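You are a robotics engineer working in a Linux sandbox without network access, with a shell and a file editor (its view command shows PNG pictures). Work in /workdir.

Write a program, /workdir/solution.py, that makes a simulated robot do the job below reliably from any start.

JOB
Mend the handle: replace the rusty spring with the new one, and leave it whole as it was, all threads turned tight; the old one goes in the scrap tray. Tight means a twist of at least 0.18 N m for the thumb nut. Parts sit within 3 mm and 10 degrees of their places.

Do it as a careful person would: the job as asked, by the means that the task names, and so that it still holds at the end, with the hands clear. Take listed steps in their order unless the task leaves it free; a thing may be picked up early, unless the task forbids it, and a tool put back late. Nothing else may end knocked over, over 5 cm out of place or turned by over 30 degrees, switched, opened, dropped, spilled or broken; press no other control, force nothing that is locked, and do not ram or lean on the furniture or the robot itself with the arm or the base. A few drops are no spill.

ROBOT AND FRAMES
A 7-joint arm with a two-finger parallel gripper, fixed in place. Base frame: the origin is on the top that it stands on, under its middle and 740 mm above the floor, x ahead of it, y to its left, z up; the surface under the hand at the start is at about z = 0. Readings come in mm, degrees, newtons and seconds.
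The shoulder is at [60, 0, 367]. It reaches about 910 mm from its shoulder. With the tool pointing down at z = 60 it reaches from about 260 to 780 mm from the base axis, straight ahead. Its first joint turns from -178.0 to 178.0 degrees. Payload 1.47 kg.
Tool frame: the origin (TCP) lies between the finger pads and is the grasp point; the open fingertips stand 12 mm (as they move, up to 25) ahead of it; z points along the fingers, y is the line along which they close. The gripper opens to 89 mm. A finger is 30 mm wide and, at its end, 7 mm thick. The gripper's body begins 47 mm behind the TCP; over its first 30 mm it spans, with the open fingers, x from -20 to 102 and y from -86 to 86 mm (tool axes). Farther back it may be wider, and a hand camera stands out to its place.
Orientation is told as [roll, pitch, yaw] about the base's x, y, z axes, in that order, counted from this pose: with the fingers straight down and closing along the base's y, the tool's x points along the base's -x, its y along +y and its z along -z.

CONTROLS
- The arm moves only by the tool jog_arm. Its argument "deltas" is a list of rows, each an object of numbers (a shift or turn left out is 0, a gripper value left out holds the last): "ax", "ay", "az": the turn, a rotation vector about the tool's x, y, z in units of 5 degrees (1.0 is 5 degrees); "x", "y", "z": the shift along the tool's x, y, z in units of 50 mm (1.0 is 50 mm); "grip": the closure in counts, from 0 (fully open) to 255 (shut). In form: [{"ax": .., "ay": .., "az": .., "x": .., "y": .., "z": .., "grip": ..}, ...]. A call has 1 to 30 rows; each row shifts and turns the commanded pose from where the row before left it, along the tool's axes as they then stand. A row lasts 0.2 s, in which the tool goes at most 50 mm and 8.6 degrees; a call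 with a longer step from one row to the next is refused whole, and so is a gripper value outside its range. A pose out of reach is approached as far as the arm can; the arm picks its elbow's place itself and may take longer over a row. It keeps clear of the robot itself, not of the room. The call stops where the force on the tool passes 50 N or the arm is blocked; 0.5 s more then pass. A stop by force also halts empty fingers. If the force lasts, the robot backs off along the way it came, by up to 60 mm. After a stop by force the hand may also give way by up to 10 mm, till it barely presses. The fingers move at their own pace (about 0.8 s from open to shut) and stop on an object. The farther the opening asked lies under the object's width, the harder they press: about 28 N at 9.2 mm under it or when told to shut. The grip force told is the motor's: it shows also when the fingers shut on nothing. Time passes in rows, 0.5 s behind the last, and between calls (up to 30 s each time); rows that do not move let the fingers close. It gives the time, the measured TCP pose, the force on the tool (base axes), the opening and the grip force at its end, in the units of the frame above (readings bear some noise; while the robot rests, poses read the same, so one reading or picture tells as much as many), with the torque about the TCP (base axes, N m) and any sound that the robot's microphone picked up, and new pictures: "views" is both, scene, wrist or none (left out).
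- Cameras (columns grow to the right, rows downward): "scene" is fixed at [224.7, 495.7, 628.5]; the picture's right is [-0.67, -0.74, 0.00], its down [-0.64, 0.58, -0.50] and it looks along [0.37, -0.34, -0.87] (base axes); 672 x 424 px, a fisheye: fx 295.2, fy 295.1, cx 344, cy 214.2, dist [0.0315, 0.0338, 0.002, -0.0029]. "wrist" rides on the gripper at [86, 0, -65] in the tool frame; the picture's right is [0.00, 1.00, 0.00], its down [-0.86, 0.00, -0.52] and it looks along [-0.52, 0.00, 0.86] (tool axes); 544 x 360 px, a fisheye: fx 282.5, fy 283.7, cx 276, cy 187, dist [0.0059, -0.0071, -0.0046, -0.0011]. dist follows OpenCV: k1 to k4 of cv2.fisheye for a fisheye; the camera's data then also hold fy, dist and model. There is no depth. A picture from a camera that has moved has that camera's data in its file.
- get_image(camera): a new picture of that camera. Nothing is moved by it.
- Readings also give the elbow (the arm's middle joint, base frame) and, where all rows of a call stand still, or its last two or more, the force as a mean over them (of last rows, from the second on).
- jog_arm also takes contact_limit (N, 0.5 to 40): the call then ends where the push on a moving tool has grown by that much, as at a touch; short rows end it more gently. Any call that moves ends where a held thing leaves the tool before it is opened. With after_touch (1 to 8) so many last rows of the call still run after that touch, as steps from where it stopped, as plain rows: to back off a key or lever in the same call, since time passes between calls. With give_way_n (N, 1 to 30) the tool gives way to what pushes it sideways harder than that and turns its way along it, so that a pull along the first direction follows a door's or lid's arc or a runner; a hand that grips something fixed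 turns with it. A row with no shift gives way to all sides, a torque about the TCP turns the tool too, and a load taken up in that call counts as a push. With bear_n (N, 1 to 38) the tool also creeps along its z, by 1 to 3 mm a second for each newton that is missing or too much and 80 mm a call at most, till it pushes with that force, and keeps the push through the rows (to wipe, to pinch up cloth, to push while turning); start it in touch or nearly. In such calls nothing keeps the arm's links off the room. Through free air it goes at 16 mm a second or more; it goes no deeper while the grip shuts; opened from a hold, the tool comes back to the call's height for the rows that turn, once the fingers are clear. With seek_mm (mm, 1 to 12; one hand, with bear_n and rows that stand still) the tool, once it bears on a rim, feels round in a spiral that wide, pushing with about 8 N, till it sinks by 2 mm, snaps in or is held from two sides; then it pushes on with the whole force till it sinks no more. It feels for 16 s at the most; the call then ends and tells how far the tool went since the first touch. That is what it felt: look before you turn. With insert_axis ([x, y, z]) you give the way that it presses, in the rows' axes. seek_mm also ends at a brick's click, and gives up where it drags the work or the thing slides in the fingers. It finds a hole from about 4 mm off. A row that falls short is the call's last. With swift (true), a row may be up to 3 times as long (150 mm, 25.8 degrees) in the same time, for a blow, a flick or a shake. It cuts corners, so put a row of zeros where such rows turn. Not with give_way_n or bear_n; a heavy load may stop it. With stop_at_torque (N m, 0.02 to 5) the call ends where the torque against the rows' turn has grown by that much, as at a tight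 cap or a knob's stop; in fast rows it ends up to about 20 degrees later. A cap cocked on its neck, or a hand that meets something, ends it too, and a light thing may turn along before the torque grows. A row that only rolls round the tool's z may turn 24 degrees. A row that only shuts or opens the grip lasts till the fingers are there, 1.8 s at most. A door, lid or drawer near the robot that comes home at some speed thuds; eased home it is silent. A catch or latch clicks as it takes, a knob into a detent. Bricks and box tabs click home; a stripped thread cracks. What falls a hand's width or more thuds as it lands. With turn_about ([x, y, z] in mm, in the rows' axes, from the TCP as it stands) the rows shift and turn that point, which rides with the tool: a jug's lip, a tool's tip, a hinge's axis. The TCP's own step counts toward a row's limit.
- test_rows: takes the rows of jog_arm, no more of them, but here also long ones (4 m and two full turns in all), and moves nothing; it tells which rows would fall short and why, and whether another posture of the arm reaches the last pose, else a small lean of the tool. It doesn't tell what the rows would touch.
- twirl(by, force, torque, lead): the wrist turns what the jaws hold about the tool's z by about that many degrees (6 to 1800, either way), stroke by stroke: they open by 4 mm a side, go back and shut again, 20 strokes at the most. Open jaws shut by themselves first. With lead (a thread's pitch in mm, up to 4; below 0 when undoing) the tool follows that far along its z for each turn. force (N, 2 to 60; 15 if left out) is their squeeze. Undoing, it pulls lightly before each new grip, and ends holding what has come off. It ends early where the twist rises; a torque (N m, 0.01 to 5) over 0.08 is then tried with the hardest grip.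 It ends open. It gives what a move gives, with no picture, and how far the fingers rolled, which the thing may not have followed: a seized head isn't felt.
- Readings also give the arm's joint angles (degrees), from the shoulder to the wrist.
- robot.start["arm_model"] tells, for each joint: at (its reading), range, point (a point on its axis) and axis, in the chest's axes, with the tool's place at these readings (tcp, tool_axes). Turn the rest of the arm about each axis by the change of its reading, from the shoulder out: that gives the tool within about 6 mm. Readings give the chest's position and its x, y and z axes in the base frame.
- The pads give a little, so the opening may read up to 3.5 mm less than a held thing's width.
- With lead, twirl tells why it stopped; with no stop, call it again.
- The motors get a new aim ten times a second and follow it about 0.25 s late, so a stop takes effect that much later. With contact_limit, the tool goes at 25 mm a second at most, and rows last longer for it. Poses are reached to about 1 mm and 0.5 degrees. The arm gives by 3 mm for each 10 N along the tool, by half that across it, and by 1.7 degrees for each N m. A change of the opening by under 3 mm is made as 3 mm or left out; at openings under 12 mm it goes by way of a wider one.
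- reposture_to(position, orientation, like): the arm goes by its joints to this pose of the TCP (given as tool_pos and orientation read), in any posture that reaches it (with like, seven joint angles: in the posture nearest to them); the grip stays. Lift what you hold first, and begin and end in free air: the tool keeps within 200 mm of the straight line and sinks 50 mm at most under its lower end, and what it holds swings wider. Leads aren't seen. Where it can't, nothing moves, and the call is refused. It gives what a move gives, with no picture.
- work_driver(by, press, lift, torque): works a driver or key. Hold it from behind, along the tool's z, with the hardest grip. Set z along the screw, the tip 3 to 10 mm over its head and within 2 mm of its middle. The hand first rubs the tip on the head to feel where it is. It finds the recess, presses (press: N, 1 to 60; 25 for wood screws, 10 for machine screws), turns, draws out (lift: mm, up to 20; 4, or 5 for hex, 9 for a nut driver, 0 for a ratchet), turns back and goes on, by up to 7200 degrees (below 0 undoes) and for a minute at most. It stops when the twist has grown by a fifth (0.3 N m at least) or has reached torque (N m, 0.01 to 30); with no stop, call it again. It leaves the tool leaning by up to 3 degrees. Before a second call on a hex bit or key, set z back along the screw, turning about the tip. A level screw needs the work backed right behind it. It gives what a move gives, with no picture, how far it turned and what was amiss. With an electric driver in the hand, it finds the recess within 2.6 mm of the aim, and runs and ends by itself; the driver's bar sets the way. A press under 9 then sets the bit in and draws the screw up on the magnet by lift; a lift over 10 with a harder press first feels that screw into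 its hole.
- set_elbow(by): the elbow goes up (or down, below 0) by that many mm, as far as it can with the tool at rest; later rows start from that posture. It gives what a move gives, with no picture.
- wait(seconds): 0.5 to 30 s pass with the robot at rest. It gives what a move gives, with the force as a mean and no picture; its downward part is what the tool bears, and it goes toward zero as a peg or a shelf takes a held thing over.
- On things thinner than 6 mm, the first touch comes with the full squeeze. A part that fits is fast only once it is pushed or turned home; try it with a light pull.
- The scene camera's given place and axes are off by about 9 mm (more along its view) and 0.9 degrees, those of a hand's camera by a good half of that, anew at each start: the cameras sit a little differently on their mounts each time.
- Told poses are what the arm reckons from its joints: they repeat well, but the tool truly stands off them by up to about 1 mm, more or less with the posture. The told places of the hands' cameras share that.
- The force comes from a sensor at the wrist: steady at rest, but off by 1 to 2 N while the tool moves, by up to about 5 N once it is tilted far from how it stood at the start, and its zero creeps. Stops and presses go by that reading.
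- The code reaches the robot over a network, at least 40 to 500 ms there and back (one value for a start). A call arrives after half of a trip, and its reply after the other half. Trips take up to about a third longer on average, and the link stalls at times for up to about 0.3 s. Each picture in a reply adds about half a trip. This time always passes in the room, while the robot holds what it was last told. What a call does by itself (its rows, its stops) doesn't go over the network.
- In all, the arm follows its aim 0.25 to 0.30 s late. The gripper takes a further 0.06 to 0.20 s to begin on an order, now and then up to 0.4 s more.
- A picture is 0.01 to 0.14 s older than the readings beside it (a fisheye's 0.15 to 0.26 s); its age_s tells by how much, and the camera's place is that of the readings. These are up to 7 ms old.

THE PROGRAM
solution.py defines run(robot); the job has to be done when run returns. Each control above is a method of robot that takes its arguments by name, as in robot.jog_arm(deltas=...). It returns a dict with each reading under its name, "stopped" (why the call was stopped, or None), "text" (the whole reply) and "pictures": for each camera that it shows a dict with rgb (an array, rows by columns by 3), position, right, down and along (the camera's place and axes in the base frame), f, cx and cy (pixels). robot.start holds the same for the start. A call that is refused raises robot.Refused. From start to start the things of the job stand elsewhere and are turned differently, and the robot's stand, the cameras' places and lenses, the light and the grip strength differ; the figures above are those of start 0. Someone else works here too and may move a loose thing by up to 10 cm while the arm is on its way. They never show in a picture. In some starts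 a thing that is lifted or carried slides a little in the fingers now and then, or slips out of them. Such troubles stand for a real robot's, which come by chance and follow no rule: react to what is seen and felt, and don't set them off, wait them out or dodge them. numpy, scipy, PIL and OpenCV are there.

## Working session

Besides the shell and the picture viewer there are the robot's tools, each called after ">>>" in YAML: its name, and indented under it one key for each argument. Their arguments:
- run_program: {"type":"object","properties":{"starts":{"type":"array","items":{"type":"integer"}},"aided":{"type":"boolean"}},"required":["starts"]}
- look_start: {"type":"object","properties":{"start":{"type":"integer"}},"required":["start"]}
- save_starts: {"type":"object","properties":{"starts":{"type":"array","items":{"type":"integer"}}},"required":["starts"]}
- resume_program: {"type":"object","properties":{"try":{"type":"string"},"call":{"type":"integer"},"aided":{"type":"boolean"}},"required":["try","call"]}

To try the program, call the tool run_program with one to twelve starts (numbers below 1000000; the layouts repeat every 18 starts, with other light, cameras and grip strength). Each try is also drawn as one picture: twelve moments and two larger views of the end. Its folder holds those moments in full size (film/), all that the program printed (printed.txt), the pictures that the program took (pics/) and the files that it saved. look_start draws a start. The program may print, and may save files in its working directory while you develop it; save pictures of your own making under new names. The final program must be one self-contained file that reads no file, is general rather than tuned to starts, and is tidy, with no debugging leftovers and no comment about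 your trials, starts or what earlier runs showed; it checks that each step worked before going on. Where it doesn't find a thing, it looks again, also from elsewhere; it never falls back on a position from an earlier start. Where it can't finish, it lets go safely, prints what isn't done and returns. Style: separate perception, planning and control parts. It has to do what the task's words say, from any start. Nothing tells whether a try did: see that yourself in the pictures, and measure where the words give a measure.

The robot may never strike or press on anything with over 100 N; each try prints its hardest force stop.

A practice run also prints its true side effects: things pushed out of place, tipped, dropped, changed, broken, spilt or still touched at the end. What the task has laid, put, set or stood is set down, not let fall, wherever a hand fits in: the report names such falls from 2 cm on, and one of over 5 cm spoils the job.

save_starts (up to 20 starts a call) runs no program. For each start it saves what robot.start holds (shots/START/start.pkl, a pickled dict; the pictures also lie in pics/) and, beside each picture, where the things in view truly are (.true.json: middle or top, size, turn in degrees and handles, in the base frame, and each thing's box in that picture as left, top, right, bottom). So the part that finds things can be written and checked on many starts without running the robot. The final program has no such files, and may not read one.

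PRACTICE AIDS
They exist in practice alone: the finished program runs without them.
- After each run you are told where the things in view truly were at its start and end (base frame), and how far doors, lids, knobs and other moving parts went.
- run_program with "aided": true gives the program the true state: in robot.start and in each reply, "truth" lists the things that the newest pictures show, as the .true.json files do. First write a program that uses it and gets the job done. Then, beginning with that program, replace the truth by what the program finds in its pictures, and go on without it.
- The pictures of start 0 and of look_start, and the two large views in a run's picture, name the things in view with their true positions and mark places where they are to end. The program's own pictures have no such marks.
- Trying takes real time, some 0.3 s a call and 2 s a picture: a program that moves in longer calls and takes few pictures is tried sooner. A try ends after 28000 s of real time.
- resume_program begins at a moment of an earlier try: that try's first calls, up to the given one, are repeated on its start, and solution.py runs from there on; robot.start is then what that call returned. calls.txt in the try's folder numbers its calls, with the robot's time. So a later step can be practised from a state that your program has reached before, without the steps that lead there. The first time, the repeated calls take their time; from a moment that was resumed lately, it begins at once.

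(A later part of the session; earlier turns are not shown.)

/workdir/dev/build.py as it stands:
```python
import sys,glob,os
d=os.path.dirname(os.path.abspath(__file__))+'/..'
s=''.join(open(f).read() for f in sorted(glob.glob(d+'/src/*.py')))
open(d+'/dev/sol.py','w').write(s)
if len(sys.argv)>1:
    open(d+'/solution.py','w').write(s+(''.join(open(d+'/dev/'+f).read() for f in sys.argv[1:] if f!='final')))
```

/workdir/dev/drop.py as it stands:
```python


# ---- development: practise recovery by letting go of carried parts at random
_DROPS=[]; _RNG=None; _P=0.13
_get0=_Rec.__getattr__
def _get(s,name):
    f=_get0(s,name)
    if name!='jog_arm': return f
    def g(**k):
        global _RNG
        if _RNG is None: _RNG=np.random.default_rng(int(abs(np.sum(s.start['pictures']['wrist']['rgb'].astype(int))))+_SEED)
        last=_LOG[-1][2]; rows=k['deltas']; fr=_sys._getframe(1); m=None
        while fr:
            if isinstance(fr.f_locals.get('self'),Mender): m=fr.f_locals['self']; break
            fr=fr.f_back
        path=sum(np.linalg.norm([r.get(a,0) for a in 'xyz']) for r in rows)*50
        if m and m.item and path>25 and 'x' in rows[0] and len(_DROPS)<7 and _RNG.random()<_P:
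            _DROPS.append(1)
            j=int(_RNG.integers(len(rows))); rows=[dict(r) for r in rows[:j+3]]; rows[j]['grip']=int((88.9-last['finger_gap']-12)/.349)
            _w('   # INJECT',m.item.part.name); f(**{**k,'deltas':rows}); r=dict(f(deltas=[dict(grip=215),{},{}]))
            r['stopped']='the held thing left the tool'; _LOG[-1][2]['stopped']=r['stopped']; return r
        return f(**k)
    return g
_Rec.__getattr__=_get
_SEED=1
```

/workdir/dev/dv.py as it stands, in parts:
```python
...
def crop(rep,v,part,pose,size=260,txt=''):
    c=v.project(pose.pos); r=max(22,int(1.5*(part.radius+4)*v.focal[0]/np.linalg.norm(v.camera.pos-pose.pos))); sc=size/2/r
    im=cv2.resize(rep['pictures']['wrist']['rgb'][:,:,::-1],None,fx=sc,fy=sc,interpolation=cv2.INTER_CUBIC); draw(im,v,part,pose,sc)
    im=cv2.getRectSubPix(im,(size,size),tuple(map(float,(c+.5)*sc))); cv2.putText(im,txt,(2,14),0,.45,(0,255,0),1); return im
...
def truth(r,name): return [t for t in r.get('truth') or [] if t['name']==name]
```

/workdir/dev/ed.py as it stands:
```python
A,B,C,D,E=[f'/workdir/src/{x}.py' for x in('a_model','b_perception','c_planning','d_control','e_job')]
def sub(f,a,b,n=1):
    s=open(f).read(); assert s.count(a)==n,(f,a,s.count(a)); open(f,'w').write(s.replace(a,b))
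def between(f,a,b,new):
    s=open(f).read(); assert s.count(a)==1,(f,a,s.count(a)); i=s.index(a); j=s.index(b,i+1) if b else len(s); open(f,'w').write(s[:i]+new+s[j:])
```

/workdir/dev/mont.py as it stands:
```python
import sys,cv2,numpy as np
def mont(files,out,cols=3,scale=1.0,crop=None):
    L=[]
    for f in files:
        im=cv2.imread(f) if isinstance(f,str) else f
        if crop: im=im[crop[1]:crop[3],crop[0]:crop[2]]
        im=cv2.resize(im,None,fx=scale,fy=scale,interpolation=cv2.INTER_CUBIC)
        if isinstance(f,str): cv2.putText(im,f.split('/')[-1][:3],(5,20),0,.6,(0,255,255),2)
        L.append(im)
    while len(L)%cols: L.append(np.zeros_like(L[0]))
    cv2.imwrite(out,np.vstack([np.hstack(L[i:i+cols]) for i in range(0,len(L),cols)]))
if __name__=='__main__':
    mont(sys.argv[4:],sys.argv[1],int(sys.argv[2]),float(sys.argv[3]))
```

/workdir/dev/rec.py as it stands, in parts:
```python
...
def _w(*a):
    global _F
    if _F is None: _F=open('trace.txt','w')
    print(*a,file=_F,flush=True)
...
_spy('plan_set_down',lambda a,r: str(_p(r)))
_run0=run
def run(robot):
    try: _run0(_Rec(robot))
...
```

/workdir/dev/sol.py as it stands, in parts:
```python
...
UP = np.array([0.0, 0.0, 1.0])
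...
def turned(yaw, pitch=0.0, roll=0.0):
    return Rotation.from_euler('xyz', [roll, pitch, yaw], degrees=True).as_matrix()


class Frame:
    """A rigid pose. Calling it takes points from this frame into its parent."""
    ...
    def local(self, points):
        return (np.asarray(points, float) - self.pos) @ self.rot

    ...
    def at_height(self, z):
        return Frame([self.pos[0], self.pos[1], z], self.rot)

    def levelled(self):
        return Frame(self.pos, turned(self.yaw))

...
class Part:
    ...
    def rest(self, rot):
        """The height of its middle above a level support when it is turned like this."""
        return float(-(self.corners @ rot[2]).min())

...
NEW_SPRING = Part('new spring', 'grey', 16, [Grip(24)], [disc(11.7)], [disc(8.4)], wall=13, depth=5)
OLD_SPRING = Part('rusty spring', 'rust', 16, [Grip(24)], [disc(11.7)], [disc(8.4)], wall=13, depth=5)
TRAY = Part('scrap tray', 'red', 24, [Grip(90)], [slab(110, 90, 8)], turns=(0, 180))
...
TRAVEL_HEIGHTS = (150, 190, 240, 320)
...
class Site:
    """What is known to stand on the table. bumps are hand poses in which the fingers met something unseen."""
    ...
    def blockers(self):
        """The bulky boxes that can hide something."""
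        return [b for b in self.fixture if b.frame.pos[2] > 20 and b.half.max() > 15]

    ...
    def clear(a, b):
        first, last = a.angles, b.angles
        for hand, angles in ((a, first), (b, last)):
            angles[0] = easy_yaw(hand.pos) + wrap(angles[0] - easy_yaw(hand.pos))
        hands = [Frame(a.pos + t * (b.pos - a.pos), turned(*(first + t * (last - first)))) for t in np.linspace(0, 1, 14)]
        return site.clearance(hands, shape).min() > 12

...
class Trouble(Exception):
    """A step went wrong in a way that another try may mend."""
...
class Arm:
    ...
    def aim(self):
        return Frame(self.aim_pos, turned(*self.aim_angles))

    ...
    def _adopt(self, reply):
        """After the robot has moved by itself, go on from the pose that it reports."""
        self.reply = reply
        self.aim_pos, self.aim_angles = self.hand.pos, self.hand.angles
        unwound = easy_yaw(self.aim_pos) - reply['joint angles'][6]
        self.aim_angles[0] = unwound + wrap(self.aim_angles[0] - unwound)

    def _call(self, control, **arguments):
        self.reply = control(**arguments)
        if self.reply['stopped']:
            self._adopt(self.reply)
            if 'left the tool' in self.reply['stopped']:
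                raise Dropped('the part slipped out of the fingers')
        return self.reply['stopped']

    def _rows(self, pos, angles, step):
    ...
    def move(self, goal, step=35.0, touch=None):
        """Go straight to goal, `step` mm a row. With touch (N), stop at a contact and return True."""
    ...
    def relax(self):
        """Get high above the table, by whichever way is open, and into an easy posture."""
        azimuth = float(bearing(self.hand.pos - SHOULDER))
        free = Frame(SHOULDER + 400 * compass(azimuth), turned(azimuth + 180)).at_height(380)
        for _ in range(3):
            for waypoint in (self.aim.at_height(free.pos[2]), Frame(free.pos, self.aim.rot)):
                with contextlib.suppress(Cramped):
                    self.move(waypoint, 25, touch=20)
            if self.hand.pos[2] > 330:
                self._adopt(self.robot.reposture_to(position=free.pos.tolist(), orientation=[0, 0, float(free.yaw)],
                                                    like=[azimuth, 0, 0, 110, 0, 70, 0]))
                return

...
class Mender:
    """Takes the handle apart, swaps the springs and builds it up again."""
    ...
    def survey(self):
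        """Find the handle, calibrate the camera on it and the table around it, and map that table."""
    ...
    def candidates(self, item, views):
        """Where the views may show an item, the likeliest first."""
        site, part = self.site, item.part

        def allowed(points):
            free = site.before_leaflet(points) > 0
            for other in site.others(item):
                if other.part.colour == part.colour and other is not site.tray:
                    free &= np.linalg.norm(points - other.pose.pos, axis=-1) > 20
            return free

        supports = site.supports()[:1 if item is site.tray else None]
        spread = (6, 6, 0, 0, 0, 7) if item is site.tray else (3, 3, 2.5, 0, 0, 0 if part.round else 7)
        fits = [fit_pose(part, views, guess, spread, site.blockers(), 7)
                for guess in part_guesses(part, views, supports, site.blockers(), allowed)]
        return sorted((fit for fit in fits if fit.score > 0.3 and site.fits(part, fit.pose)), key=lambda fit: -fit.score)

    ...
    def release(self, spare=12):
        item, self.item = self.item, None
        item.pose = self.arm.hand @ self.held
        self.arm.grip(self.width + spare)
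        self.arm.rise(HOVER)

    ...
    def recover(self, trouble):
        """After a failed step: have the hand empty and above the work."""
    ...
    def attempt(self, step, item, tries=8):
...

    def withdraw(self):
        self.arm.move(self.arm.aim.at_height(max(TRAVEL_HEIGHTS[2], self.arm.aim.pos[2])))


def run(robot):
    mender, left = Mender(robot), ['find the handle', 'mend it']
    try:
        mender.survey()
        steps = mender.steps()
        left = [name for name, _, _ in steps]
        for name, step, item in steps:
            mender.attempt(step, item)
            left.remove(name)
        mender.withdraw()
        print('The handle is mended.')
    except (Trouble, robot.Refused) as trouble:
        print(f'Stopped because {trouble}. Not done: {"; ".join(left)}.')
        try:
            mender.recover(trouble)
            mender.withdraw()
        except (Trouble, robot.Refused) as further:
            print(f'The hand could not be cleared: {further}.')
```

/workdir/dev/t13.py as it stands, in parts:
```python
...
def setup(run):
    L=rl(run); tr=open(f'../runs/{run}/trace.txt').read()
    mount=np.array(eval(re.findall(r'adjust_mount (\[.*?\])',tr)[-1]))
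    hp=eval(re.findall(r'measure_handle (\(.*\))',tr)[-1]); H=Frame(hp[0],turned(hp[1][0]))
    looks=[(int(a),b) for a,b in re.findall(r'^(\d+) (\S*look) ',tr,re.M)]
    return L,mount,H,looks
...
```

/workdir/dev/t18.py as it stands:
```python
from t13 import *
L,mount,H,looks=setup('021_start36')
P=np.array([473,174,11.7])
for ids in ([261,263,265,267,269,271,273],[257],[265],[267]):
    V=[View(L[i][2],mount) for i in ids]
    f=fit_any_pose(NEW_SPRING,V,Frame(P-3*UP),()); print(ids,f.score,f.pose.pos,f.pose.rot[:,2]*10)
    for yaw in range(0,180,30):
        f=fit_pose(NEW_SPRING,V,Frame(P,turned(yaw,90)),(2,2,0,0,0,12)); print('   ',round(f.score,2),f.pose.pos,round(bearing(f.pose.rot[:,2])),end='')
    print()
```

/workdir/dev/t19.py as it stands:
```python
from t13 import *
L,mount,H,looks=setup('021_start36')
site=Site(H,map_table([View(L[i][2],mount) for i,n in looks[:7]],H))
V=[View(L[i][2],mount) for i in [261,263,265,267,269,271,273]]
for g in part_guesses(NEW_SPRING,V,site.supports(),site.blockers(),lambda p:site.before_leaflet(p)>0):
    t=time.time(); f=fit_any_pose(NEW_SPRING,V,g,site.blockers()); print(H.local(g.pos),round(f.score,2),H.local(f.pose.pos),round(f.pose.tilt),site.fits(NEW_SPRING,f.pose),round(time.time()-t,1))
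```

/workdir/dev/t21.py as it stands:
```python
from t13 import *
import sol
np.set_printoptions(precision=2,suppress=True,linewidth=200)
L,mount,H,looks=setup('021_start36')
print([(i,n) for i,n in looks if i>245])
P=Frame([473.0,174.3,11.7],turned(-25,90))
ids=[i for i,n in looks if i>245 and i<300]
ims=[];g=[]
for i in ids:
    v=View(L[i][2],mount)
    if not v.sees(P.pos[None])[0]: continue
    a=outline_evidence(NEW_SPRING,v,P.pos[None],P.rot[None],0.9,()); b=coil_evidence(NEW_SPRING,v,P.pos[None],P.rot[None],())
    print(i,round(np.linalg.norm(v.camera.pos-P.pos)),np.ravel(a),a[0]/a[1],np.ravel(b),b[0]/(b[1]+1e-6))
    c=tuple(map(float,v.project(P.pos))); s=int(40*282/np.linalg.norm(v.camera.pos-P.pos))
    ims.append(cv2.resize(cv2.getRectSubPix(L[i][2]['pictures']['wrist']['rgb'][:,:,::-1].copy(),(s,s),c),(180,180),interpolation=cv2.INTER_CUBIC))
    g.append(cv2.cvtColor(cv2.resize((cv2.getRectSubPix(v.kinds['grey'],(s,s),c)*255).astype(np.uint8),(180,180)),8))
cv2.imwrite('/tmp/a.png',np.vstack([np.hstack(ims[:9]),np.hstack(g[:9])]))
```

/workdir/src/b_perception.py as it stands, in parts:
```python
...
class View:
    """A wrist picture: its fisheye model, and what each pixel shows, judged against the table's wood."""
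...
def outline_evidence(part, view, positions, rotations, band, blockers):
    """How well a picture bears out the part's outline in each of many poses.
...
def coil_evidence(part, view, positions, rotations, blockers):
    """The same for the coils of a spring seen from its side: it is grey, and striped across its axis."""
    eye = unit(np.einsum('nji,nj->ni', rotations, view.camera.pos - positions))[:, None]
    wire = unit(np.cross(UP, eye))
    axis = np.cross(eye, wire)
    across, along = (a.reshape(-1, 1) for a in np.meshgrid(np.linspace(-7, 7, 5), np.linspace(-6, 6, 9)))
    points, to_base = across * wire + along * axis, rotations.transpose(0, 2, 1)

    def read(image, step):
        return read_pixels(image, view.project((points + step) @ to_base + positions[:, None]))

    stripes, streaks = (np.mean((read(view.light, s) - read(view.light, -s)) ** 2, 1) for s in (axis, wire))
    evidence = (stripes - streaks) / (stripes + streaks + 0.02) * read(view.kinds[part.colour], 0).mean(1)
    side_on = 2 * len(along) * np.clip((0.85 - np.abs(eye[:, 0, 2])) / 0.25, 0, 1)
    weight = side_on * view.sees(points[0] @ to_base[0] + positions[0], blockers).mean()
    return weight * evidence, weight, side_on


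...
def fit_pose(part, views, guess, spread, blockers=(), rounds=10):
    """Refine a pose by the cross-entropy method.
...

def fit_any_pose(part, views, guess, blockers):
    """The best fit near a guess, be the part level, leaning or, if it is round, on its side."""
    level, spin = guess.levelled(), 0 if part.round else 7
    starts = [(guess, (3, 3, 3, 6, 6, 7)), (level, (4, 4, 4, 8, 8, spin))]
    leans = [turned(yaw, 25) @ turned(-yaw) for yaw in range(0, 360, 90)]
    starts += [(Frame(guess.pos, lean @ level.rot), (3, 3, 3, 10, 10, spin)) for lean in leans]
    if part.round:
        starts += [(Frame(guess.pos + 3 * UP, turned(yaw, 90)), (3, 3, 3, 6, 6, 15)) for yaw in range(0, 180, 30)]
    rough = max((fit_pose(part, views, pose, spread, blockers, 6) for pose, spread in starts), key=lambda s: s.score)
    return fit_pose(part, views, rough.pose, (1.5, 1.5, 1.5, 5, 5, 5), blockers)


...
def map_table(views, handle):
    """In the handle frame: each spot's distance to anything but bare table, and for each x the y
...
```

```bash
cd /workdir && cat > /tmp/e.py <<'EOF'
import sys; sys.path.insert(0,'/workdir/dev')
from ed import *
sub(B,"    evidence = (stripes - streaks) / (stripes + streaks + 0.02) * read","    evidence = 1.4 * (stripes - streaks) / (stripes + streaks + 0.02) * read")
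sub(B,'''def fit_any_pose(part, views, guess, blockers):
''','''def on_its_side(part, upright, turns):
    return [Frame(upright.pos + (part.radius - part.stand) * UP, turned(yaw, 90)) for yaw in turns]


def fit_lying(part, views, guess, blockers):
    """A quick fit of a part that lies level near a guess, or of a spring that lies on its side there."""
    spread = (6, 6, 0, 0, 0, 7) if part is TRAY else (3, 3, 2.5, 0, 0, 0 if part.round else 7)
    fits = [fit_pose(part, views, guess, spread, blockers, 7)]
    if part in (NEW_SPRING, OLD_SPRING) and fits[0].score < 0.4:
        fits += [fit_pose(part, views, pose, (3, 3, 0, 0, 0, 25), blockers, 6) for pose in on_its_side(part, guess, (0, 60, 120))]
    return max(fits, key=lambda fit: fit.score)


def fit_any_pose(part, views, guess, blockers):
''')
sub(B,'''    level, spin = guess.levelled(), 0 if part.round else 7
''','''    level, spin = guess.levelled(), 0 if part.round else 7
''')
sub(B,'''        starts += [(Frame(guess.pos + 3 * UP, turned(yaw, 90)), (3, 3, 3, 6, 6, 15)) for yaw in range(0, 180, 30)]
''','''        starts += [(pose, (3, 3, 3, 6, 6, 15)) for pose in on_its_side(part, guess, range(0, 180, 30))]
''')
sub(B,'''def on_its_side(part, upright, turns):
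    return [Frame(upright.pos + (part.radius - part.stand) * UP, turned(yaw, 90)) for yaw in turns]
''','''def on_its_side(part, pose, headings):
    """Poses of a round part that has tipped over where it lay."""
    return [Frame(pose.pos + (part.radius - part.rest(pose.rot)) * UP, turned(yaw, 90)) for yaw in headings]
''')
sub(E,'''        spread = (6, 6, 0, 0, 0, 7) if item is site.tray else (3, 3, 2.5, 0, 0, 0 if part.round else 7)
        fits = [fit_pose(part, views, guess, spread, site.blockers(), 7)
''','''        fits = [fit_lying(part, views, guess, site.blockers())
''')
EOF
python3 /tmp/e.py && python3 dev/build.py && cd dev && cat dv.py && cat > t22.py <<'EOF'
from t13 import *
import glob,os
np.set_printoptions(precision=1,suppress=True,linewidth=200)
for d in sorted(glob.glob('../runs/01[79]_*')+glob.glob('../runs/021_start36')):
    run=os.path.basename(d); L,mount,H,looks=setup(run)
    V=[View(L[i][2],mount) for i,n in looks if n=='survey/look'][-10:-3]
    site=Site(H,map_table(V,H)); m=Mender.__new__(Mender); m.site=site
    t=time.time(); c=m.candidates(site.new_spring,V)
    T=[truth(L[i][2],'new spring') for i,n in looks[:8]]; T=[x for x in T if x]
    print(run,np.array(T[0][0]['centre']) if T else None,[(round(f.score,2),f.pose.pos,round(f.pose.tilt)) for f in c],round(time.time()-t,1))
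    ids=[i for i,n in looks if n.startswith('fit_spring') and n.endswith('inspect/look')]
    for k in range(0,len(ids),3):
        V=[View(L[i][2],mount) for i in ids[k:k+3]]; t=truth(L[ids[k]][2],'new spring')
        if not t: continue
        f=fit_any_pose(NEW_SPRING,V,Frame(np.array(t[0]['centre'])+[1,-1,1]),site.blockers())
        print('     insp',ids[k],np.array(t[0]['centre']),round(f.score,2),f.pose.pos-t[0]['centre'],round(f.pose.tilt))
EOF
python3 t22.py
```

```text
from sol import *
import pickle,time,os
from mont import mont
np.set_printoptions(precision=1,suppress=True,linewidth=200)
def draw(im,v,part,pose,sc=1,col=(0,255,255)):
    for z,c in ((1,col),(-1,(255,0,255))):
        for p in v.project(pose(part.rim+z*UP*part.height/2)): cv2.circle(im,tuple((((p+.5)*sc-.5)*8).astype(int).tolist()),6,c,-1,cv2.LINE_AA,3)
def crop(rep,v,part,pose,size=260,txt=''):
    c=v.project(pose.pos); r=max(22,int(1.5*(part.radius+4)*v.focal[0]/np.linalg.norm(v.camera.pos-pose.pos))); sc=size/2/r
    im=cv2.resize(rep['pictures']['wrist']['rgb'][:,:,::-1],None,fx=sc,fy=sc,interpolation=cv2.INTER_CUBIC); draw(im,v,part,pose,sc)
    im=cv2.getRectSubPix(im,(size,size),tuple(map(float,(c+.5)*sc))); cv2.putText(im,txt,(2,14),0,.45,(0,255,0),1); return im
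def ld(s):
    L=pickle.load(open(f'../runs/011_start{s}/log.pkl','rb')); T={t['name']:t for l in L for t in l['truth']}; t=T['bridge plate']
    f=f'/tmp/m{s}.npy'
    if not os.path.exists(f): np.save(f,calibrate_mount([View(l,np.zeros(6)) for l in L[:8]],t['centre'])[0])
    return L,[View(l,np.load(f)) for l in L],Frame([*t['centre'][:2],0],turned(t['yaw'])),T

def rl(run):
    "log of a run with decoded pictures: list of (name, kwargs, reply)"
    L=pickle.load(open(f'/workdir/runs/{run}/log.pkl','rb'))
    for n,k,r in L:
        for p in r['pictures'].values(): p['rgb']=cv2.imdecode(p['rgb'],1)
    return L
def truth(r,name): return [t for t in r.get('truth') or [] if t['name']==name]
017_start19 [ 168. -247.    8.] [(0.6, array([ 168.4, -246.8,    6.7]), 0), (0.32, array([ 254.9, -204.5,   19.7]), 90)] 8.7
     insp 115 [ 168. -247.    8.] 0.76 [ 0.8  0.1 -0.3] 2
017_start21 [ 535. -337.    8.] [(0.67, array([ 535.3, -337.3,    7.8]), 0), (0.31, array([ 403.7, -304.2,   19.7]), 90), (0.3, array([ 573.3, -260. ,   19.7]), 90)] 8.7
     insp 122 [ 535. -337.    8.] 0.74 [0.4 0.  0.4] 7
     insp 145 [ 730. -123.    8.] 0.72 [ 0.6  0.  -0.3] 1
017_start22 [ 336. -114.    8.] [(0.67, array([ 336.5, -114.3,    5.9]), 0)] 8.6
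     insp 141 [ 336. -114.    8.] 0.82 [ 0.2  0.6 -0.1] 5
017_start26 [354. 213.   8.] [(0.69, array([353.8, 213.3,   7.6]), 0), (0.32, array([254.6, 372.8,  19.7]), 90)] 8.5
     insp 114 [354. 213.   8.] 0.76 [-0.3  0.   0.5] 3
017_start28 [ 641. -326.    8.] [(0.68, array([ 641.4, -325.3,    7.5]), 0), (0.47, array([ 445.8, -183. ,   72.7]), 90), (0.39, array([ 563.4, -272.5,   19.7]), 90)] 8.3
     insp 114 [ 641. -326.    8.] 0.71 [-0.2  1.1 -0.3] 4
017_start29 [ 403. -255.    8.] [(0.68, array([ 404.3, -255.2,    7.9]), 0)] 8.4
     insp 144 [ 403. -255.    8.] 0.72 [ 1.3  0.2 -0.5] 6
017_start30 [ 319. -219.    8.] [(0.64, array([ 319.9, -218.9,    7.6]), 0), (0.32, array([ 327.6, -258.5,   19.7]), 90)] 8.4
     insp 117 [ 319. -219.    8.] 0.72 [ 0.7 -0.1  0.1] 2
017_start33 [461.  60.  12.] [(0.48, array([462.6,  59.4,   9.8]), 0), (0.47, array([462.5,  59.3,  10.7]), 0)] 6.8
     insp 118 [461.  60.  12.] 0.76 [0.1 0.5 0.4] 24
017_start35 [650. 270.  12.] [(0.48, array([650.7, 270.6,   9.2]), 0), (0.47, array([650.8, 270.7,  10.8]), 0), (0.3, array([500.1, 141.8,  19.7]), 90)] 6.7
017_start42 [484. 216.  16.] [(0.56, array([484.2, 215.5,  15.8]), 0), (0.55, array([484.3, 214.9,  11.6]), 0), (0.35, array([594.9, 204.5,  19.7]), 90)] 6.5
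     insp 156 [484. 216.  16.] 0.78 [  0.9 -15.7  13.1] 108
     insp 181 [447.  42.   8.] 0.7 [-0.8 -0.  -0.8] 5
019_start22 None [] 0.1
019_start35 None [] 0.1
019_start36 None [] 0.1
019_start38 None [] 0.1
021_start36 [494. 161.   8.] [(0.65, array([495. , 162.2,   8.3]), 0), (0.32, array([487.2, 117.2,  19.7]), 90)] 8.5
```

```bash
cd /workdir/dev && grep -n -A3 '^160 ' ../runs/017_start42/trace.txt | cut -c1-200; cat > t23.py <<'EOF'
from t13 import *
L,mount,H,looks=setup('017_start42')
site=Site(H,map_table([View(L[i][2],mount) for i,n in looks if n=='survey/look'][-10:-3],H))
ids=[156,158,160]; V=[View(L[i][2],mount) for i in ids]
f=fit_any_pose(NEW_SPRING,V,Frame([485,215,17]),site.blockers()); g=fit_pose(NEW_SPRING,V,Frame([485,215,17]),(2,2,2,5,5,0),site.blockers())
print(f.score,H.local(f.pose.pos),site.fits(NEW_SPRING,f.pose),g.score,H.local(g.pose.pos))
for v in V: print(np.ravel(outline_evidence(NEW_SPRING,v,f.pose.pos[None],f.pose.rot[None],.9,site.blockers())),np.ravel(coil_evidence(NEW_SPRING,v,f.pose.pos[None],f.pose.rot[None],site.blockers())))
cv2.imwrite('/tmp/a.png',np.vstack([np.hstack([crop(L[i][2],v,NEW_SPRING,p.pose,300) for i,v in zip(ids,V)]) for p in (f,g)]))
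EOF
python3 t23.py
```

```text
202:160 fit_spring/locate/inspect/look t804 [484.3, 215.0, 150.3] [0.2, 0.1, -35.2] F [0.2, 0.2, 0.7] g 36.0 j [143, -40, -113, 124, -50, 50, -83] {'views': 'wrist'} 
203-   # fit_pose new spring n3 ([483.6, 215.3, 15.8], [-1.2, 1.9, -5.1]) d[-0.0, -0.0, 0.1] s0.67 0.4s
204-   # plan_grasp (([485.7, 234.4, 35.7], [-96.4, -25.0, 0.0]), 40) 2.2s
205-161 fit_spring/fetch/pick_up/hover_over/grip t809 [484.2, 215.0, 150.2] [0.2, 0.1, -35.2] F [0.2, 0.2, 0.6] g 39.9 j [143, -41, -113, 124, -50, 50, -83]  
0.776975797801835 [-25.6  17.2  29.1] True 0.6632239149473503 [-26.8  32.3  16. ]
[16.6 48.  79. ] [76.2 70.  90. ]
[27.5 65.  79. ] [89. 90. 90.]
[15.9 49.  79. ] [85.6 80.  90. ]
```

View /tmp/a.png

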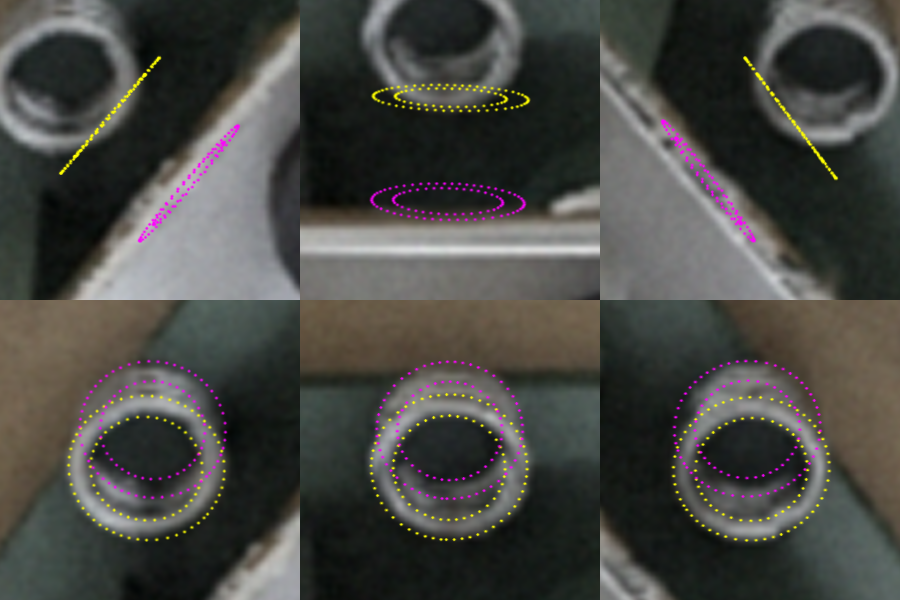

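```bash
cd /workdir && cat > /tmp/e.py <<'EOF'
import sys; sys.path.insert(0,'/workdir/dev')
from ed import *
between(B,"    stripes, streaks = (np.mean(","    side_on = 2 *",'''    def ridges(step):
        bend = np.abs(2 * read(view.light, 0) - read(view.light, step) - read(view.light, -step))
        return bend / (bend + 0.3)

    evidence = 2.2 * np.mean((ridges(2.5 * axis) - ridges(2.5 * wire)) * read(view.kinds[part.colour], 0), 1)
''')
EOF
python3 /tmp/e.py && python3 dev/build.py && cd dev && python3 t21.py | tail -19 | awk '{print $1,$2,$(NF)}' | tr '\n' ';'; echo; python3 t23.py; python3 t18.py && python3 t19.py
```

```text
249 347 [0.55];251 339 [0.39];253 342 [0.28];255 395 [0.3];257 301 [0.59];261 290 [0.54];263 348 [0.26];265 286 [0.34];267 268 [0.59];269 298 [0.59];271 376 [0.28];273 290 [0.49];275 271 [0.56];277 401 [0.33];281 425 [0.26];289 346 [0.37];292 290 [0.45];294 249 [0.68];298 346 [0.5];
0.6657691003759924 [-26.9  32.2  15.9] True 0.6632239149473503 [-26.8  32.3  16. ]
[ 78.3 120.  120. ] [0. 0. 0.]
[ 75.1 119.  119. ] [0. 0. 0.]
[ 77.7 120.  120. ] [0. 0. 0.]
[261, 263, 265, 267, 269, 271, 273] 0.4989063423646524 [474.2 175.2  11.4] [-8.7  4.8  0.6]
    0.48 [474.1 175.   11.7] -26    0.43 [473.7 175.   11.7] -18    0.32 [473.5 173.9  11.7] -3    0.42 [473.9 175.8  11.7] 138    0.48 [474.1 175.3  11.7] 150    0.48 [474.2 175.1  11.7] 153
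[257] 0.6320256357185939 [473.8 176.2   9.5] [-8.8  4.7  0.5]
    0.59 [474.5 175.8  11.7] -26    0.55 [473.9 175.2  11.7] -18    0.47 [471.9 172.9  11.7] -13    0.49 [473.8 175.2  11.7] 140    0.62 [474.5 176.2  11.7] 153    0.63 [474.5 176.2  11.7] 153
[265] 0.5619238683810601 [473.8 176.7  10.2] [-8.4  5.3  1. ]
    0.52 [474.3 176.5  11.7] -31    0.47 [473.1 176.6  11.7] -13    0.45 [473.4 176.6  11.7] -12    0.41 [472.2 174.6  11.7] 139    0.53 [474.5 176.5  11.7] 148    0.54 [474.4 176.5  11.7] 148
[267] 0.7257648236917321 [473.3 175.6   8.1] [ 9.  -4.3 -0.9]
    0.68 [473.5 174.8  11.7] -26    0.6 [473.3 175.   11.7] -24    0.68 [473.5 174.8  11.7] -26    0.5 [472.3 176.1  11.7] 140    0.68 [473.5 174.8  11.7] 154    0.68 [473.5 174.8  11.7] 154
[-119.2  -72.7    8. ] 0.5 [-118.1  -72.1   11.4] 86 True 3.9
[-92.2 -32.2   8. ] 0.34 [-90.3 -28.7   7.1] 43 False 3.9
[84.8 27.8  8. ] 0.22 [84.  28.4  5.4] 22 False 4.7
[-94.2 -31.2  16. ] 0.32 [-96.  -27.9  10.1] 45 False 4.4
[73.3 -0.2 69. ] 0.45 [72.6  0.5 66.4] 33 False 4.6
[76.8 27.3 16. ] 0.2 [77.6 28.  13.3] 27 False 4.4
```

```bash
cd /workdir/dev && python3 t22.py 2>&1 | grep -v 019_
```

```text
017_start19 [ 168. -247.    8.] [(0.6, array([ 168.4, -246.8,    6.7]), 0)] 9.5
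     insp 115 [ 168. -247.    8.] 0.76 [ 0.8  0.1 -0.3] 2
017_start21 [ 535. -337.    8.] [(0.67, array([ 535.3, -337.3,    7.8]), 0)] 9.4
     insp 122 [ 535. -337.    8.] 0.74 [0.4 0.  0.4] 7
     insp 145 [ 730. -123.    8.] 0.72 [ 0.6  0.  -0.3] 1
017_start22 [ 336. -114.    8.] [(0.67, array([ 336.5, -114.3,    5.9]), 0), (0.31, array([394.3,  -5.9,  72.7]), 90)] 9.4
     insp 141 [ 336. -114.    8.] 0.82 [ 0.2  0.6 -0.1] 5
017_start26 [354. 213.   8.] [(0.69, array([353.8, 213.3,   7.6]), 0), (0.33, array([283.1, 223.9,  72.7]), 90)] 9.5
     insp 114 [354. 213.   8.] 0.76 [-0.3  0.   0.5] 3
017_start28 [ 641. -326.    8.] [(0.68, array([ 641.4, -325.3,    7.5]), 0)] 10.0
     insp 114 [ 641. -326.    8.] 0.71 [-0.2  1.1 -0.3] 4
017_start29 [ 403. -255.    8.] [(0.68, array([ 404.3, -255.2,    7.9]), 0)] 10.2
     insp 144 [ 403. -255.    8.] 0.72 [ 1.3  0.2 -0.5] 6
017_start30 [ 319. -219.    8.] [(0.64, array([ 319.9, -218.9,    7.6]), 0)] 9.7
     insp 117 [ 319. -219.    8.] 0.72 [ 0.7 -0.1  0.1] 2
017_start33 [461.  60.  12.] [(0.48, array([462.6,  59.4,   9.8]), 0), (0.47, array([462.5,  59.3,  10.7]), 0)] 8.2
     insp 118 [461.  60.  12.] 0.76 [0.1 0.5 0.4] 24
017_start35 [650. 270.  12.] [(0.48, array([650.7, 270.6,   9.2]), 0), (0.47, array([650.8, 270.7,  10.8]), 0)] 7.7
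017_start42 [484. 216.  16.] [(0.56, array([484.2, 215.5,  15.8]), 0), (0.55, array([484.3, 214.9,  11.6]), 0)] 7.5
     insp 156 [484. 216.  16.] 0.67 [-0.4 -0.7 -0.1] 6
     insp 181 [447.  42.   8.] 0.7 [-0.8 -0.  -0.8] 5
021_start36 [494. 161.   8.] [(0.65, array([495. , 162.2,   8.3]), 0)] 10.3
```

```bash
cd /workdir && cat > /tmp/e.py <<'EOF'
import sys; sys.path.insert(0,'/workdir/dev')
from ed import *
sub(D,'''        self.reply = control(**arguments)
        if self.reply['stopped']:
''','''        try:
            self.reply = control(**arguments)
        except self.robot.Refused as refusal:
            self._adopt(self.reply)
            raise Trouble(f'a call was refused: {refusal}') from refusal
        if self.reply['stopped']:
''')
sub(D,'''                self._adopt(self.robot.reposture_to(position=free.pos.tolist(), orientation=[0, 0, float(free.yaw)],
                                                    like=[azimuth, 0, 0, 110, 0, 70, 0]))
''','''                self._call(self.robot.reposture_to, position=free.pos.tolist(), orientation=[0, 0, float(free.yaw)],
                           like=[azimuth, 0, 0, 110, 0, 70, 0])
                self._adopt(self.reply)
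''')
between(E,'    def withdraw(self):',None,'''    def withdraw(self):
        self.arm.move(self.arm.aim.at_height(max(TRAVEL_HEIGHTS[2], self.arm.aim.pos[2])))

    def give_up(self, trouble):
        """Put down whatever is held, on a free spot or else right below the hand, and get clear."""
        with contextlib.suppress(Trouble):
            self.recover(trouble)
        if self.item:
            self.arm.move(self.arm.aim.at_height(10), step=5, touch=4)
            self.release()
        self.withdraw()


def run(robot):
    mender, left = Mender(robot), ['find the handle', 'mend it']
    try:
        mender.survey()
        steps = mender.steps()
        left = [name for name, _, _ in steps]
        for name, step, item in steps:
            mender.attempt(step, item)
            left.remove(name)
        mender.withdraw()
        print('The handle is mended.')
    except Exception as trouble:
        print(f'Stopped because {trouble}. Not done: {"; ".join(left) or "getting the hand clear"}.')
        with contextlib.suppress(Trouble):
            mender.give_up(trouble)
''')
s=open('/workdir/dev/rec.py').read()
if 'print_exc' not in s:
    s=s.replace("_run0=run\n","_gu=Mender.give_up\ndef _gu2(s,t):\n    if not isinstance(t,Trouble): _w(_tb.format_exc()); _tb.print_exc(file=_sys.stdout)\n    _gu(s,t)\nMender.give_up=_gu2\n_run0=run\n")
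    open('/workdir/dev/rec.py','w').write(s)
s=open('/workdir/dev/drop.py').read()
s=s.replace("_RNG.random()<_P:","_RNG.random()<_P*(2.5 if 'spring' in m.item.part.name else 0.7):").replace('_SEED=1','_SEED=2')
open('/workdir/dev/drop.py','w').write(s)
EOF
python3 /tmp/e.py && python3 dev/build.py rec.py drop.py && cp -r src /tmp/src_v3 && cat dev/ev.py
```

```text
import sys,re
f=sys.argv[1]; lo=int(sys.argv[2]) if len(sys.argv)>2 else 0; hi=int(sys.argv[3]) if len(sys.argv)>3 else 10**6; full=len(sys.argv)>4
n=0
for l in open(f'/workdir/runs/{f}/trace.txt'):
    l=l.rstrip().replace(', ',',').replace('fit_pose ','').replace("'",'').replace('stopped in row','@').replace('the force on the tool changed','touch').replace('contact_limit','cl')
    m=re.match(r'(\d+) ',l)
    if m: n=int(m.group(1))
    if not lo<=n<=hi: continue
    if not full:
        if m and not re.search('twirl|seek|clasp|recover|out of reach|left the|sound|heard|passed|block',l): continue
        s=re.search(r' s(-?\d\.\d\d) ',l)
        if s and ' n7 ' in l and float(s.group(1))<.4: continue
    l=re.sub(r' F \[.*?\]','',l) if not full else l; l=re.sub(r'\{by.*?\}','',l); l=re.sub(r'^(\d+) \S*?(\w+/\w+/\w+) ',r'\1 \2 ',l); l=re.sub(r' \d+\.\ds$','',l)
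    print(l[:215])
```

>>> run_program:
  starts: [41,49,50,52,21,42]
  aided: true

```text
start 41: the program ran to its end; ended at 2729 s after 1321 calls; force stops 0; side effects: none; picture: runs/022_start41/film.png
truly, at the start (base frame, mm): spring seat middle [299.0, -30.0, 65.0], turned -135.0 degrees; new spring middle [295.0, 84.0, 8.0], turned -152.0 degrees; latch tongue middle [306.0, -38.0, 87.0], turned -135.0 degrees; bridge plate middle [299.0, -30.0, 92.0], turned -135.0 degrees; thumb nut middle [325.0, -5.0, 102.0], turned -135.0 degrees; thumb nut middle [274.0, -56.0, 102.0], turned -135.0 degrees; rusty spring middle [299.0, -30.0, 77.0], turned -135.0 degrees; handle scrap top [419.0, 139.0, 4.0], turned -132.0 degrees; scrap tray middle [419.0, 139.0, 12.0], turned -132.0 degrees
truly, at the end (base frame, mm): spring seat middle [299.0, -30.0, 65.0], turned -135.0 degrees; new spring middle [241.0, 139.0, 8.0], turned -151.0 degrees; latch tongue middle [253.0, 201.0, 2.0], turned -136.0 degrees; bridge plate middle [313.0, 380.0, 2.0], turned -135.0 degrees; thumb nut middle [342.0, 267.0, 8.0], turned -136.0 degrees; thumb nut middle [300.0, 196.0, 8.0], turned -132.0 degrees; rusty spring middle [418.0, 139.0, 12.0], turned 127.0 degrees; handle scrap top [419.0, 139.0, 4.0], turned -132.0 degrees; scrap tray middle [419.0, 139.0, 12.0], turned -132.0 degrees; handle leaflet middle [476.0, -160.0, 133.0], turned -134.0 degrees
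latch tongue: the part slipped out of the fingers
rusty spring: the part slipped out of the fingers
rusty spring: the part slipped out of the fingers
solution.py:1777: UserWarning: Gimbal lock detected. Setting third angle to zero since it is not possible to uniquely determine all angles.
  _spy('fit_pose',lambda a,r: None if len(a)>5 and a[5]==6 or a[0] is NUT and tuple(a[3][:3])==(1.5,1.5,0) else f'{a[0].name} n{len(a[1])} {_p(r.pose)} d{np.round(r.pose.pos-a[2].pos,1).tolist()} s{r.score:.2f}')
rusty spring: the part slipped out of the fingers
rusty spring: the part slipped out of the fingers
rusty spring: the part slipped out of the fingers
new spring: the part slipped out of the fingers
new spring: the new spring could not be taken squarely
new spring: the new spring could not be taken squarely
new spring: the new spring could not be taken squarely
new spring: the new spring could not be taken squarely
new spring: the new spring could not be taken squarely
new spring: the new spring could not be taken squarely
new spring: the new spring could not be taken squarely
Stopped because the new spring could not be taken squarely. Not done: fit the new spring; refit the latch tongue; refit the bridge plate; screw the thumb nut tight; screw the thumb nut tight.

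start 49: the program ran to its end; ended at 1271 s after 396 calls; force stops 0; side effects: hd rusty is still touched; picture: runs/022_start49/film.png
truly, at the start (base frame, mm): spring seat middle [183.0, 340.0, 65.0], turned -90.0 degrees; new spring middle [119.0, 275.0, 8.0], turned 72.0 degrees; latch tongue middle [193.0, 340.0, 87.0], turned -90.0 degrees; bridge plate middle [183.0, 340.0, 92.0], turned -90.0 degrees; thumb nut middle [183.0, 376.0, 102.0], turned -90.0 degrees; thumb nut middle [183.0, 304.0, 102.0], turned -90.0 degrees; handle scrap top [148.0, 545.0, 4.0], turned -87.0 degrees; scrap tray middle [148.0, 545.0, 12.0], turned -87.0 degrees; handle leaflet middle [422.0, 353.0, 133.0], turned -107.0 degrees
truly, at the end (base frame, mm): spring seat middle [183.0, 340.0, 65.0], turned -90.0 degrees; new spring middle [119.0, 275.0, 8.0], turned 72.0 degrees; latch tongue middle [14.0, 278.0, 2.0], turned -91.0 degrees; thumb nut middle [-46.0, 380.0, 8.0], turned -4.0 degrees; thumb nut middle [63.0, 439.0, 8.0], turned -9.0 degrees; rusty spring middle [148.0, 549.0, 140.0], turned -173.0 degrees; handle scrap top [145.0, 552.0, 4.0], turned -86.0 degrees; scrap tray middle [145.0, 552.0, 12.0], turned -86.0 degrees; handle leaflet middle [422.0, 353.0, 133.0], turned -107.0 degrees
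thumb nut: the part slipped out of the fingers
latch tongue: the part slipped out of the fingers
rusty spring: the part slipped out of the fingers
rusty spring: the fingers missed the rusty spring
rusty spring: the part slipped out of the fingers
rusty spring: the part slipped out of the fingers
solution.py:1777: UserWarning: Gimbal lock detected. Setting third angle to zero since it is not possible to uniquely determine all angles.
  _spy('fit_pose',lambda a,r: None if len(a)>5 and a[5]==6 or a[0] is NUT and tuple(a[3][:3])==(1.5,1.5,0) else f'{a[0].name} n{len(a[1])} {_p(r.pose)} d{np.round(r.pose.pos-a[2].pos,1).tolist()} s{r.score:.2f}')
rusty spring: the part slipped out of the fingers
rusty spring: the part slipped out of the fingers
rusty spring: the rusty spring did not get into the scrap tray
rusty spring: no free spot was found for the rusty spring
Stopped because no free spot was found for the rusty spring. Not done: put the rusty spring in the scrap tray; fit the new spring; refit the latch tongue; refit the bridge plate; screw the thumb nut tight; screw the thumb nut tight.

start 50: the program ran to its end; ended at 2932 s after 1062 calls; force stops 0; side effects: none; picture: runs/022_start50/film.png
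truly, at the start (base frame, mm): new spring middle [353.0, -251.0, 8.0], turned 3.0 degrees; latch tongue middle [240.0, -293.0, 87.0], turned 180.0 degrees; bridge plate middle [240.0, -283.0, 92.0], turned -180.0 degrees; thumb nut middle [276.0, -283.0, 102.0], turned -180.0 degrees; thumb nut middle [204.0, -283.0, 102.0], turned -180.0 degrees; handle scrap top [445.0, -248.0, 4.0], turned -177.0 degrees; scrap tray middle [445.0, -248.0, 12.0], turned -177.0 degrees; handle leaflet middle [230.0, -522.0, 133.0], turned 175.0 degrees
truly, at the end (base frame, mm): spring seat middle [240.0, -283.0, 65.0], turned -173.0 degrees; new spring middle [366.0, -423.0, 11.0], turned -26.0 degrees; latch tongue middle [438.0, -374.0, 2.0], turned 180.0 degrees; bridge plate middle [401.0, -84.0, 2.0], turned 180.0 degrees; thumb nut middle [297.0, -386.0, 10.0], turned 141.0 degrees; thumb nut middle [300.0, -183.0, 8.0], turned 157.0 degrees; rusty spring middle [445.0, -246.0, 12.0], turned -177.0 degrees; handle scrap top [445.0, -248.0, 4.0], turned -177.0 degrees; handle leaflet middle [230.0, -522.0, 133.0], turned 175.0 degrees; scrap tray middle [445.0, -248.0, 12.0], turned -177.0 degrees
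rusty spring: the part slipped out of the fingers
new spring: the part slipped out of the fingers
solution.py:1777: UserWarning: Gimbal lock detected. Setting third angle to zero since it is not possible to uniquely determine all angles.
  _spy('fit_pose',lambda a,r: None if len(a)>5 and a[5]==6 or a[0] is NUT and tuple(a[3][:3])==(1.5,1.5,0) else f'{a[0].name} n{len(a[1])} {_p(r.pose)} d{np.round(r.pose.pos-a[2].pos,1).tolist()} s{r.score:.2f}')
new spring: the new spring was not seen from close by
new spring: the new spring was not seen from close by
new spring: the new spring was not seen from close by
new spring: the new spring was not seen from close by
new spring: the new spring was not seen from close by
new spring: the new spring was not seen from close by
new spring: the new spring was not seen from close by
Stopped because the new spring was not seen from close by. Not done: fit the new spring; refit the latch tongue; refit the bridge plate; screw the thumb nut tight; screw the thumb nut tight.

start 52: the program ran to its end; ended at 1546 s after 444 calls; force stops 0; side effects: none; picture: runs/022_start52/film.png
truly, at the start (base frame, mm): spring seat middle [370.0, 111.0, 65.0], turned -135.0 degrees; new spring middle [473.0, 121.0, 8.0], turned 83.0 degrees; latch tongue middle [377.0, 104.0, 87.0], turned -135.0 degrees; bridge plate middle [370.0, 111.0, 92.0], turned -135.0 degrees; thumb nut middle [395.0, 136.0, 102.0], turned -135.0 degrees; thumb nut middle [344.0, 85.0, 102.0], turned -135.0 degrees; handle scrap top [490.0, 281.0, 4.0], turned -132.0 degrees; scrap tray middle [490.0, 281.0, 12.0], turned -132.0 degrees; handle leaflet middle [614.0, 15.0, 133.0], turned -140.0 degrees
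truly, at the end (base frame, mm): spring seat middle [370.0, 111.0, 65.0], turned -135.0 degrees; latch tongue middle [377.0, 104.0, 87.0], turned -136.0 degrees; bridge plate middle [370.0, 111.0, 92.0], turned -135.0 degrees; thumb nut middle [395.0, 136.0, 101.0], turned -152.0 degrees; thumb nut middle [344.0, 85.0, 102.0], turned -143.0 degrees; rusty spring middle [491.0, 281.0, 12.0], turned -135.0 degrees; handle scrap top [490.0, 281.0, 4.0], turned -132.0 degrees; handle leaflet middle [614.0, 15.0, 133.0], turned -140.0 degrees; scrap tray middle [490.0, 281.0, 12.0], turned -132.0 degrees
new spring: the part slipped out of the fingers
new spring: the part slipped out of the fingers
new spring: the part slipped out of the fingers
The handle is mended.

start 21: the program ran to its end; ended at 1603 s after 536 calls; force stops 0; side effects: none; picture: runs/022_start21/film.png
truly, at the start (base frame, mm): spring seat middle [490.0, -283.0, 65.0], turned 180.0 degrees; new spring middle [535.0, -337.0, 8.0], turned 91.0 degrees; latch tongue middle [490.0, -293.0, 87.0], turned 180.0 degrees; bridge plate middle [490.0, -283.0, 92.0], turned -180.0 degrees; thumb nut middle [526.0, -283.0, 102.0], turned -180.0 degrees; thumb nut middle [454.0, -283.0, 102.0], turned -180.0 degrees; handle scrap top [695.0, -248.0, 4.0], turned -177.0 degrees; handle leaflet middle [466.0, -486.0, 133.0], turned 179.0 degrees; green lock lever middle [58.0, -230.0, 23.0], turned 180.0 degrees; blue lock lever middle [58.0, -290.0, 23.0], turned 180.0 degrees; red lock lever middle [58.0, -351.0, 23.0], turned -180.0 degrees
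truly, at the end (base frame, mm): spring seat middle [491.0, -283.0, 65.0], turned 180.0 degrees; new spring middle [490.0, -283.0, 77.0], turned 4.0 degrees; latch tongue middle [490.0, -293.0, 87.0], turned 179.0 degrees; bridge plate middle [491.0, -283.0, 92.0], turned 180.0 degrees; thumb nut middle [430.0, -187.0, 8.0], turned -68.0 degrees; thumb nut middle [572.0, -123.0, 13.0], turned -2.0 degrees; rusty spring middle [694.0, -248.0, 12.0], turned -112.0 degrees; handle scrap top [695.0, -248.0, 4.0], turned -177.0 degrees; scrap tray middle [695.0, -248.0, 12.0], turned -177.0 degrees; handle leaflet middle [466.0, -486.0, 133.0], turned 179.0 degrees
thumb nut: the part slipped out of the fingers
latch tongue: the part slipped out of the fingers
rusty spring: the part slipped out of the fingers
solution.py:1777: UserWarning: Gimbal lock detected. Setting third angle to zero since it is not possible to uniquely determine all angles.
  _spy('fit_pose',lambda a,r: None if len(a)>5 and a[5]==6 or a[0] is NUT and tuple(a[3][:3])==(1.5,1.5,0) else f'{a[0].name} n{len(a[1])} {_p(r.pose)} d{np.round(r.pose.pos-a[2].pos,1).tolist()} s{r.score:.2f}')
rusty spring: the part slipped out of the fingers
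rusty spring: the part slipped out of the fingers
new spring: the part slipped out of the fingers
thumb nut: the part slipped out of the fingers
thumb nut: no free spot was found for the thumb nut
thumb nut: no free spot was found for the thumb nut
thumb nut: no free spot was found for the thumb nut
thumb nut: no free spot was found for the thumb nut
thumb nut: no free spot was found for the thumb nut
thumb nut: no free spot was found for the thumb nut
thumb nut: no free spot was found for the thumb nut
Stopped because no free spot was found for the thumb nut. Not done: screw the thumb nut tight; screw the thumb nut tight.

start 42: the program ran to its end; ended at 3063 s after 1076 calls; force stops 0; side effects: none; picture: runs/022_start42/film.png
truly, at the start (base frame, mm): spring seat middle [510.0, 183.0, 65.0], turned 0.0 degrees; new spring middle [484.0, 216.0, 16.0], turned -13.0 degrees; latch tongue middle [510.0, 193.0, 87.0], turned 0.0 degrees; bridge plate middle [510.0, 183.0, 92.0], turned 0.0 degrees; thumb nut middle [474.0, 183.0, 102.0], turned 0.0 degrees; thumb nut middle [546.0, 183.0, 102.0], turned 0.0 degrees; rusty spring middle [510.0, 183.0, 77.0], turned 0.0 degrees; handle scrap top [305.0, 148.0, 4.0], turned 3.0 degrees; handle leaflet middle [515.0, 433.0, 133.0], turned -1.0 degrees; scrap tray middle [305.0, 148.0, 12.0], turned 3.0 degrees
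truly, at the end (base frame, mm): spring seat middle [510.0, 183.0, 65.0], turned 0.0 degrees; new spring middle [551.0, 321.0, 11.0], turned 44.0 degrees; latch tongue middle [529.0, -56.0, 2.0], turned -1.0 degrees; bridge plate middle [670.0, 2.0, 2.0], turned 0.0 degrees; thumb nut middle [490.0, 22.0, 8.0], turned 180.0 degrees; thumb nut middle [570.0, 63.0, 8.0], turned 133.0 degrees; rusty spring middle [304.0, 147.0, 12.0], turned 0.0 degrees; handle scrap top [305.0, 148.0, 4.0], turned 3.0 degrees; handle leaflet middle [515.0, 433.0, 133.0], turned -1.0 degrees; scrap tray middle [305.0, 148.0, 12.0], turned 3.0 degrees
latch tongue: the part slipped out of the fingers
new spring: the part slipped out of the fingers
solution.py:1777: UserWarning: Gimbal lock detected. Setting third angle to zero since it is not possible to uniquely determine all angles.
  _spy('fit_pose',lambda a,r: None if len(a)>5 and a[5]==6 or a[0] is NUT and tuple(a[3][:3])==(1.5,1.5,0) else f'{a[0].name} n{len(a[1])} {_p(r.pose)} d{np.round(r.pose.pos-a[2].pos,1).tolist()} s{r.score:.2f}')
new spring: the new spring was not seen from close by
new spring: the new spring was not seen from close by
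new spring: the new spring was not seen from close by
new spring: the new spring was not seen from close by
new spring: the new spring was not seen from close by
new spring: the new spring was not seen from close by
new spring: the new spring was not seen from close by
Stopped because the new spring was not seen from close by. Not done: fit the new spring; refit the latch tongue; refit the bridge plate; screw the thumb nut tight; screw the thumb nut tight.
```

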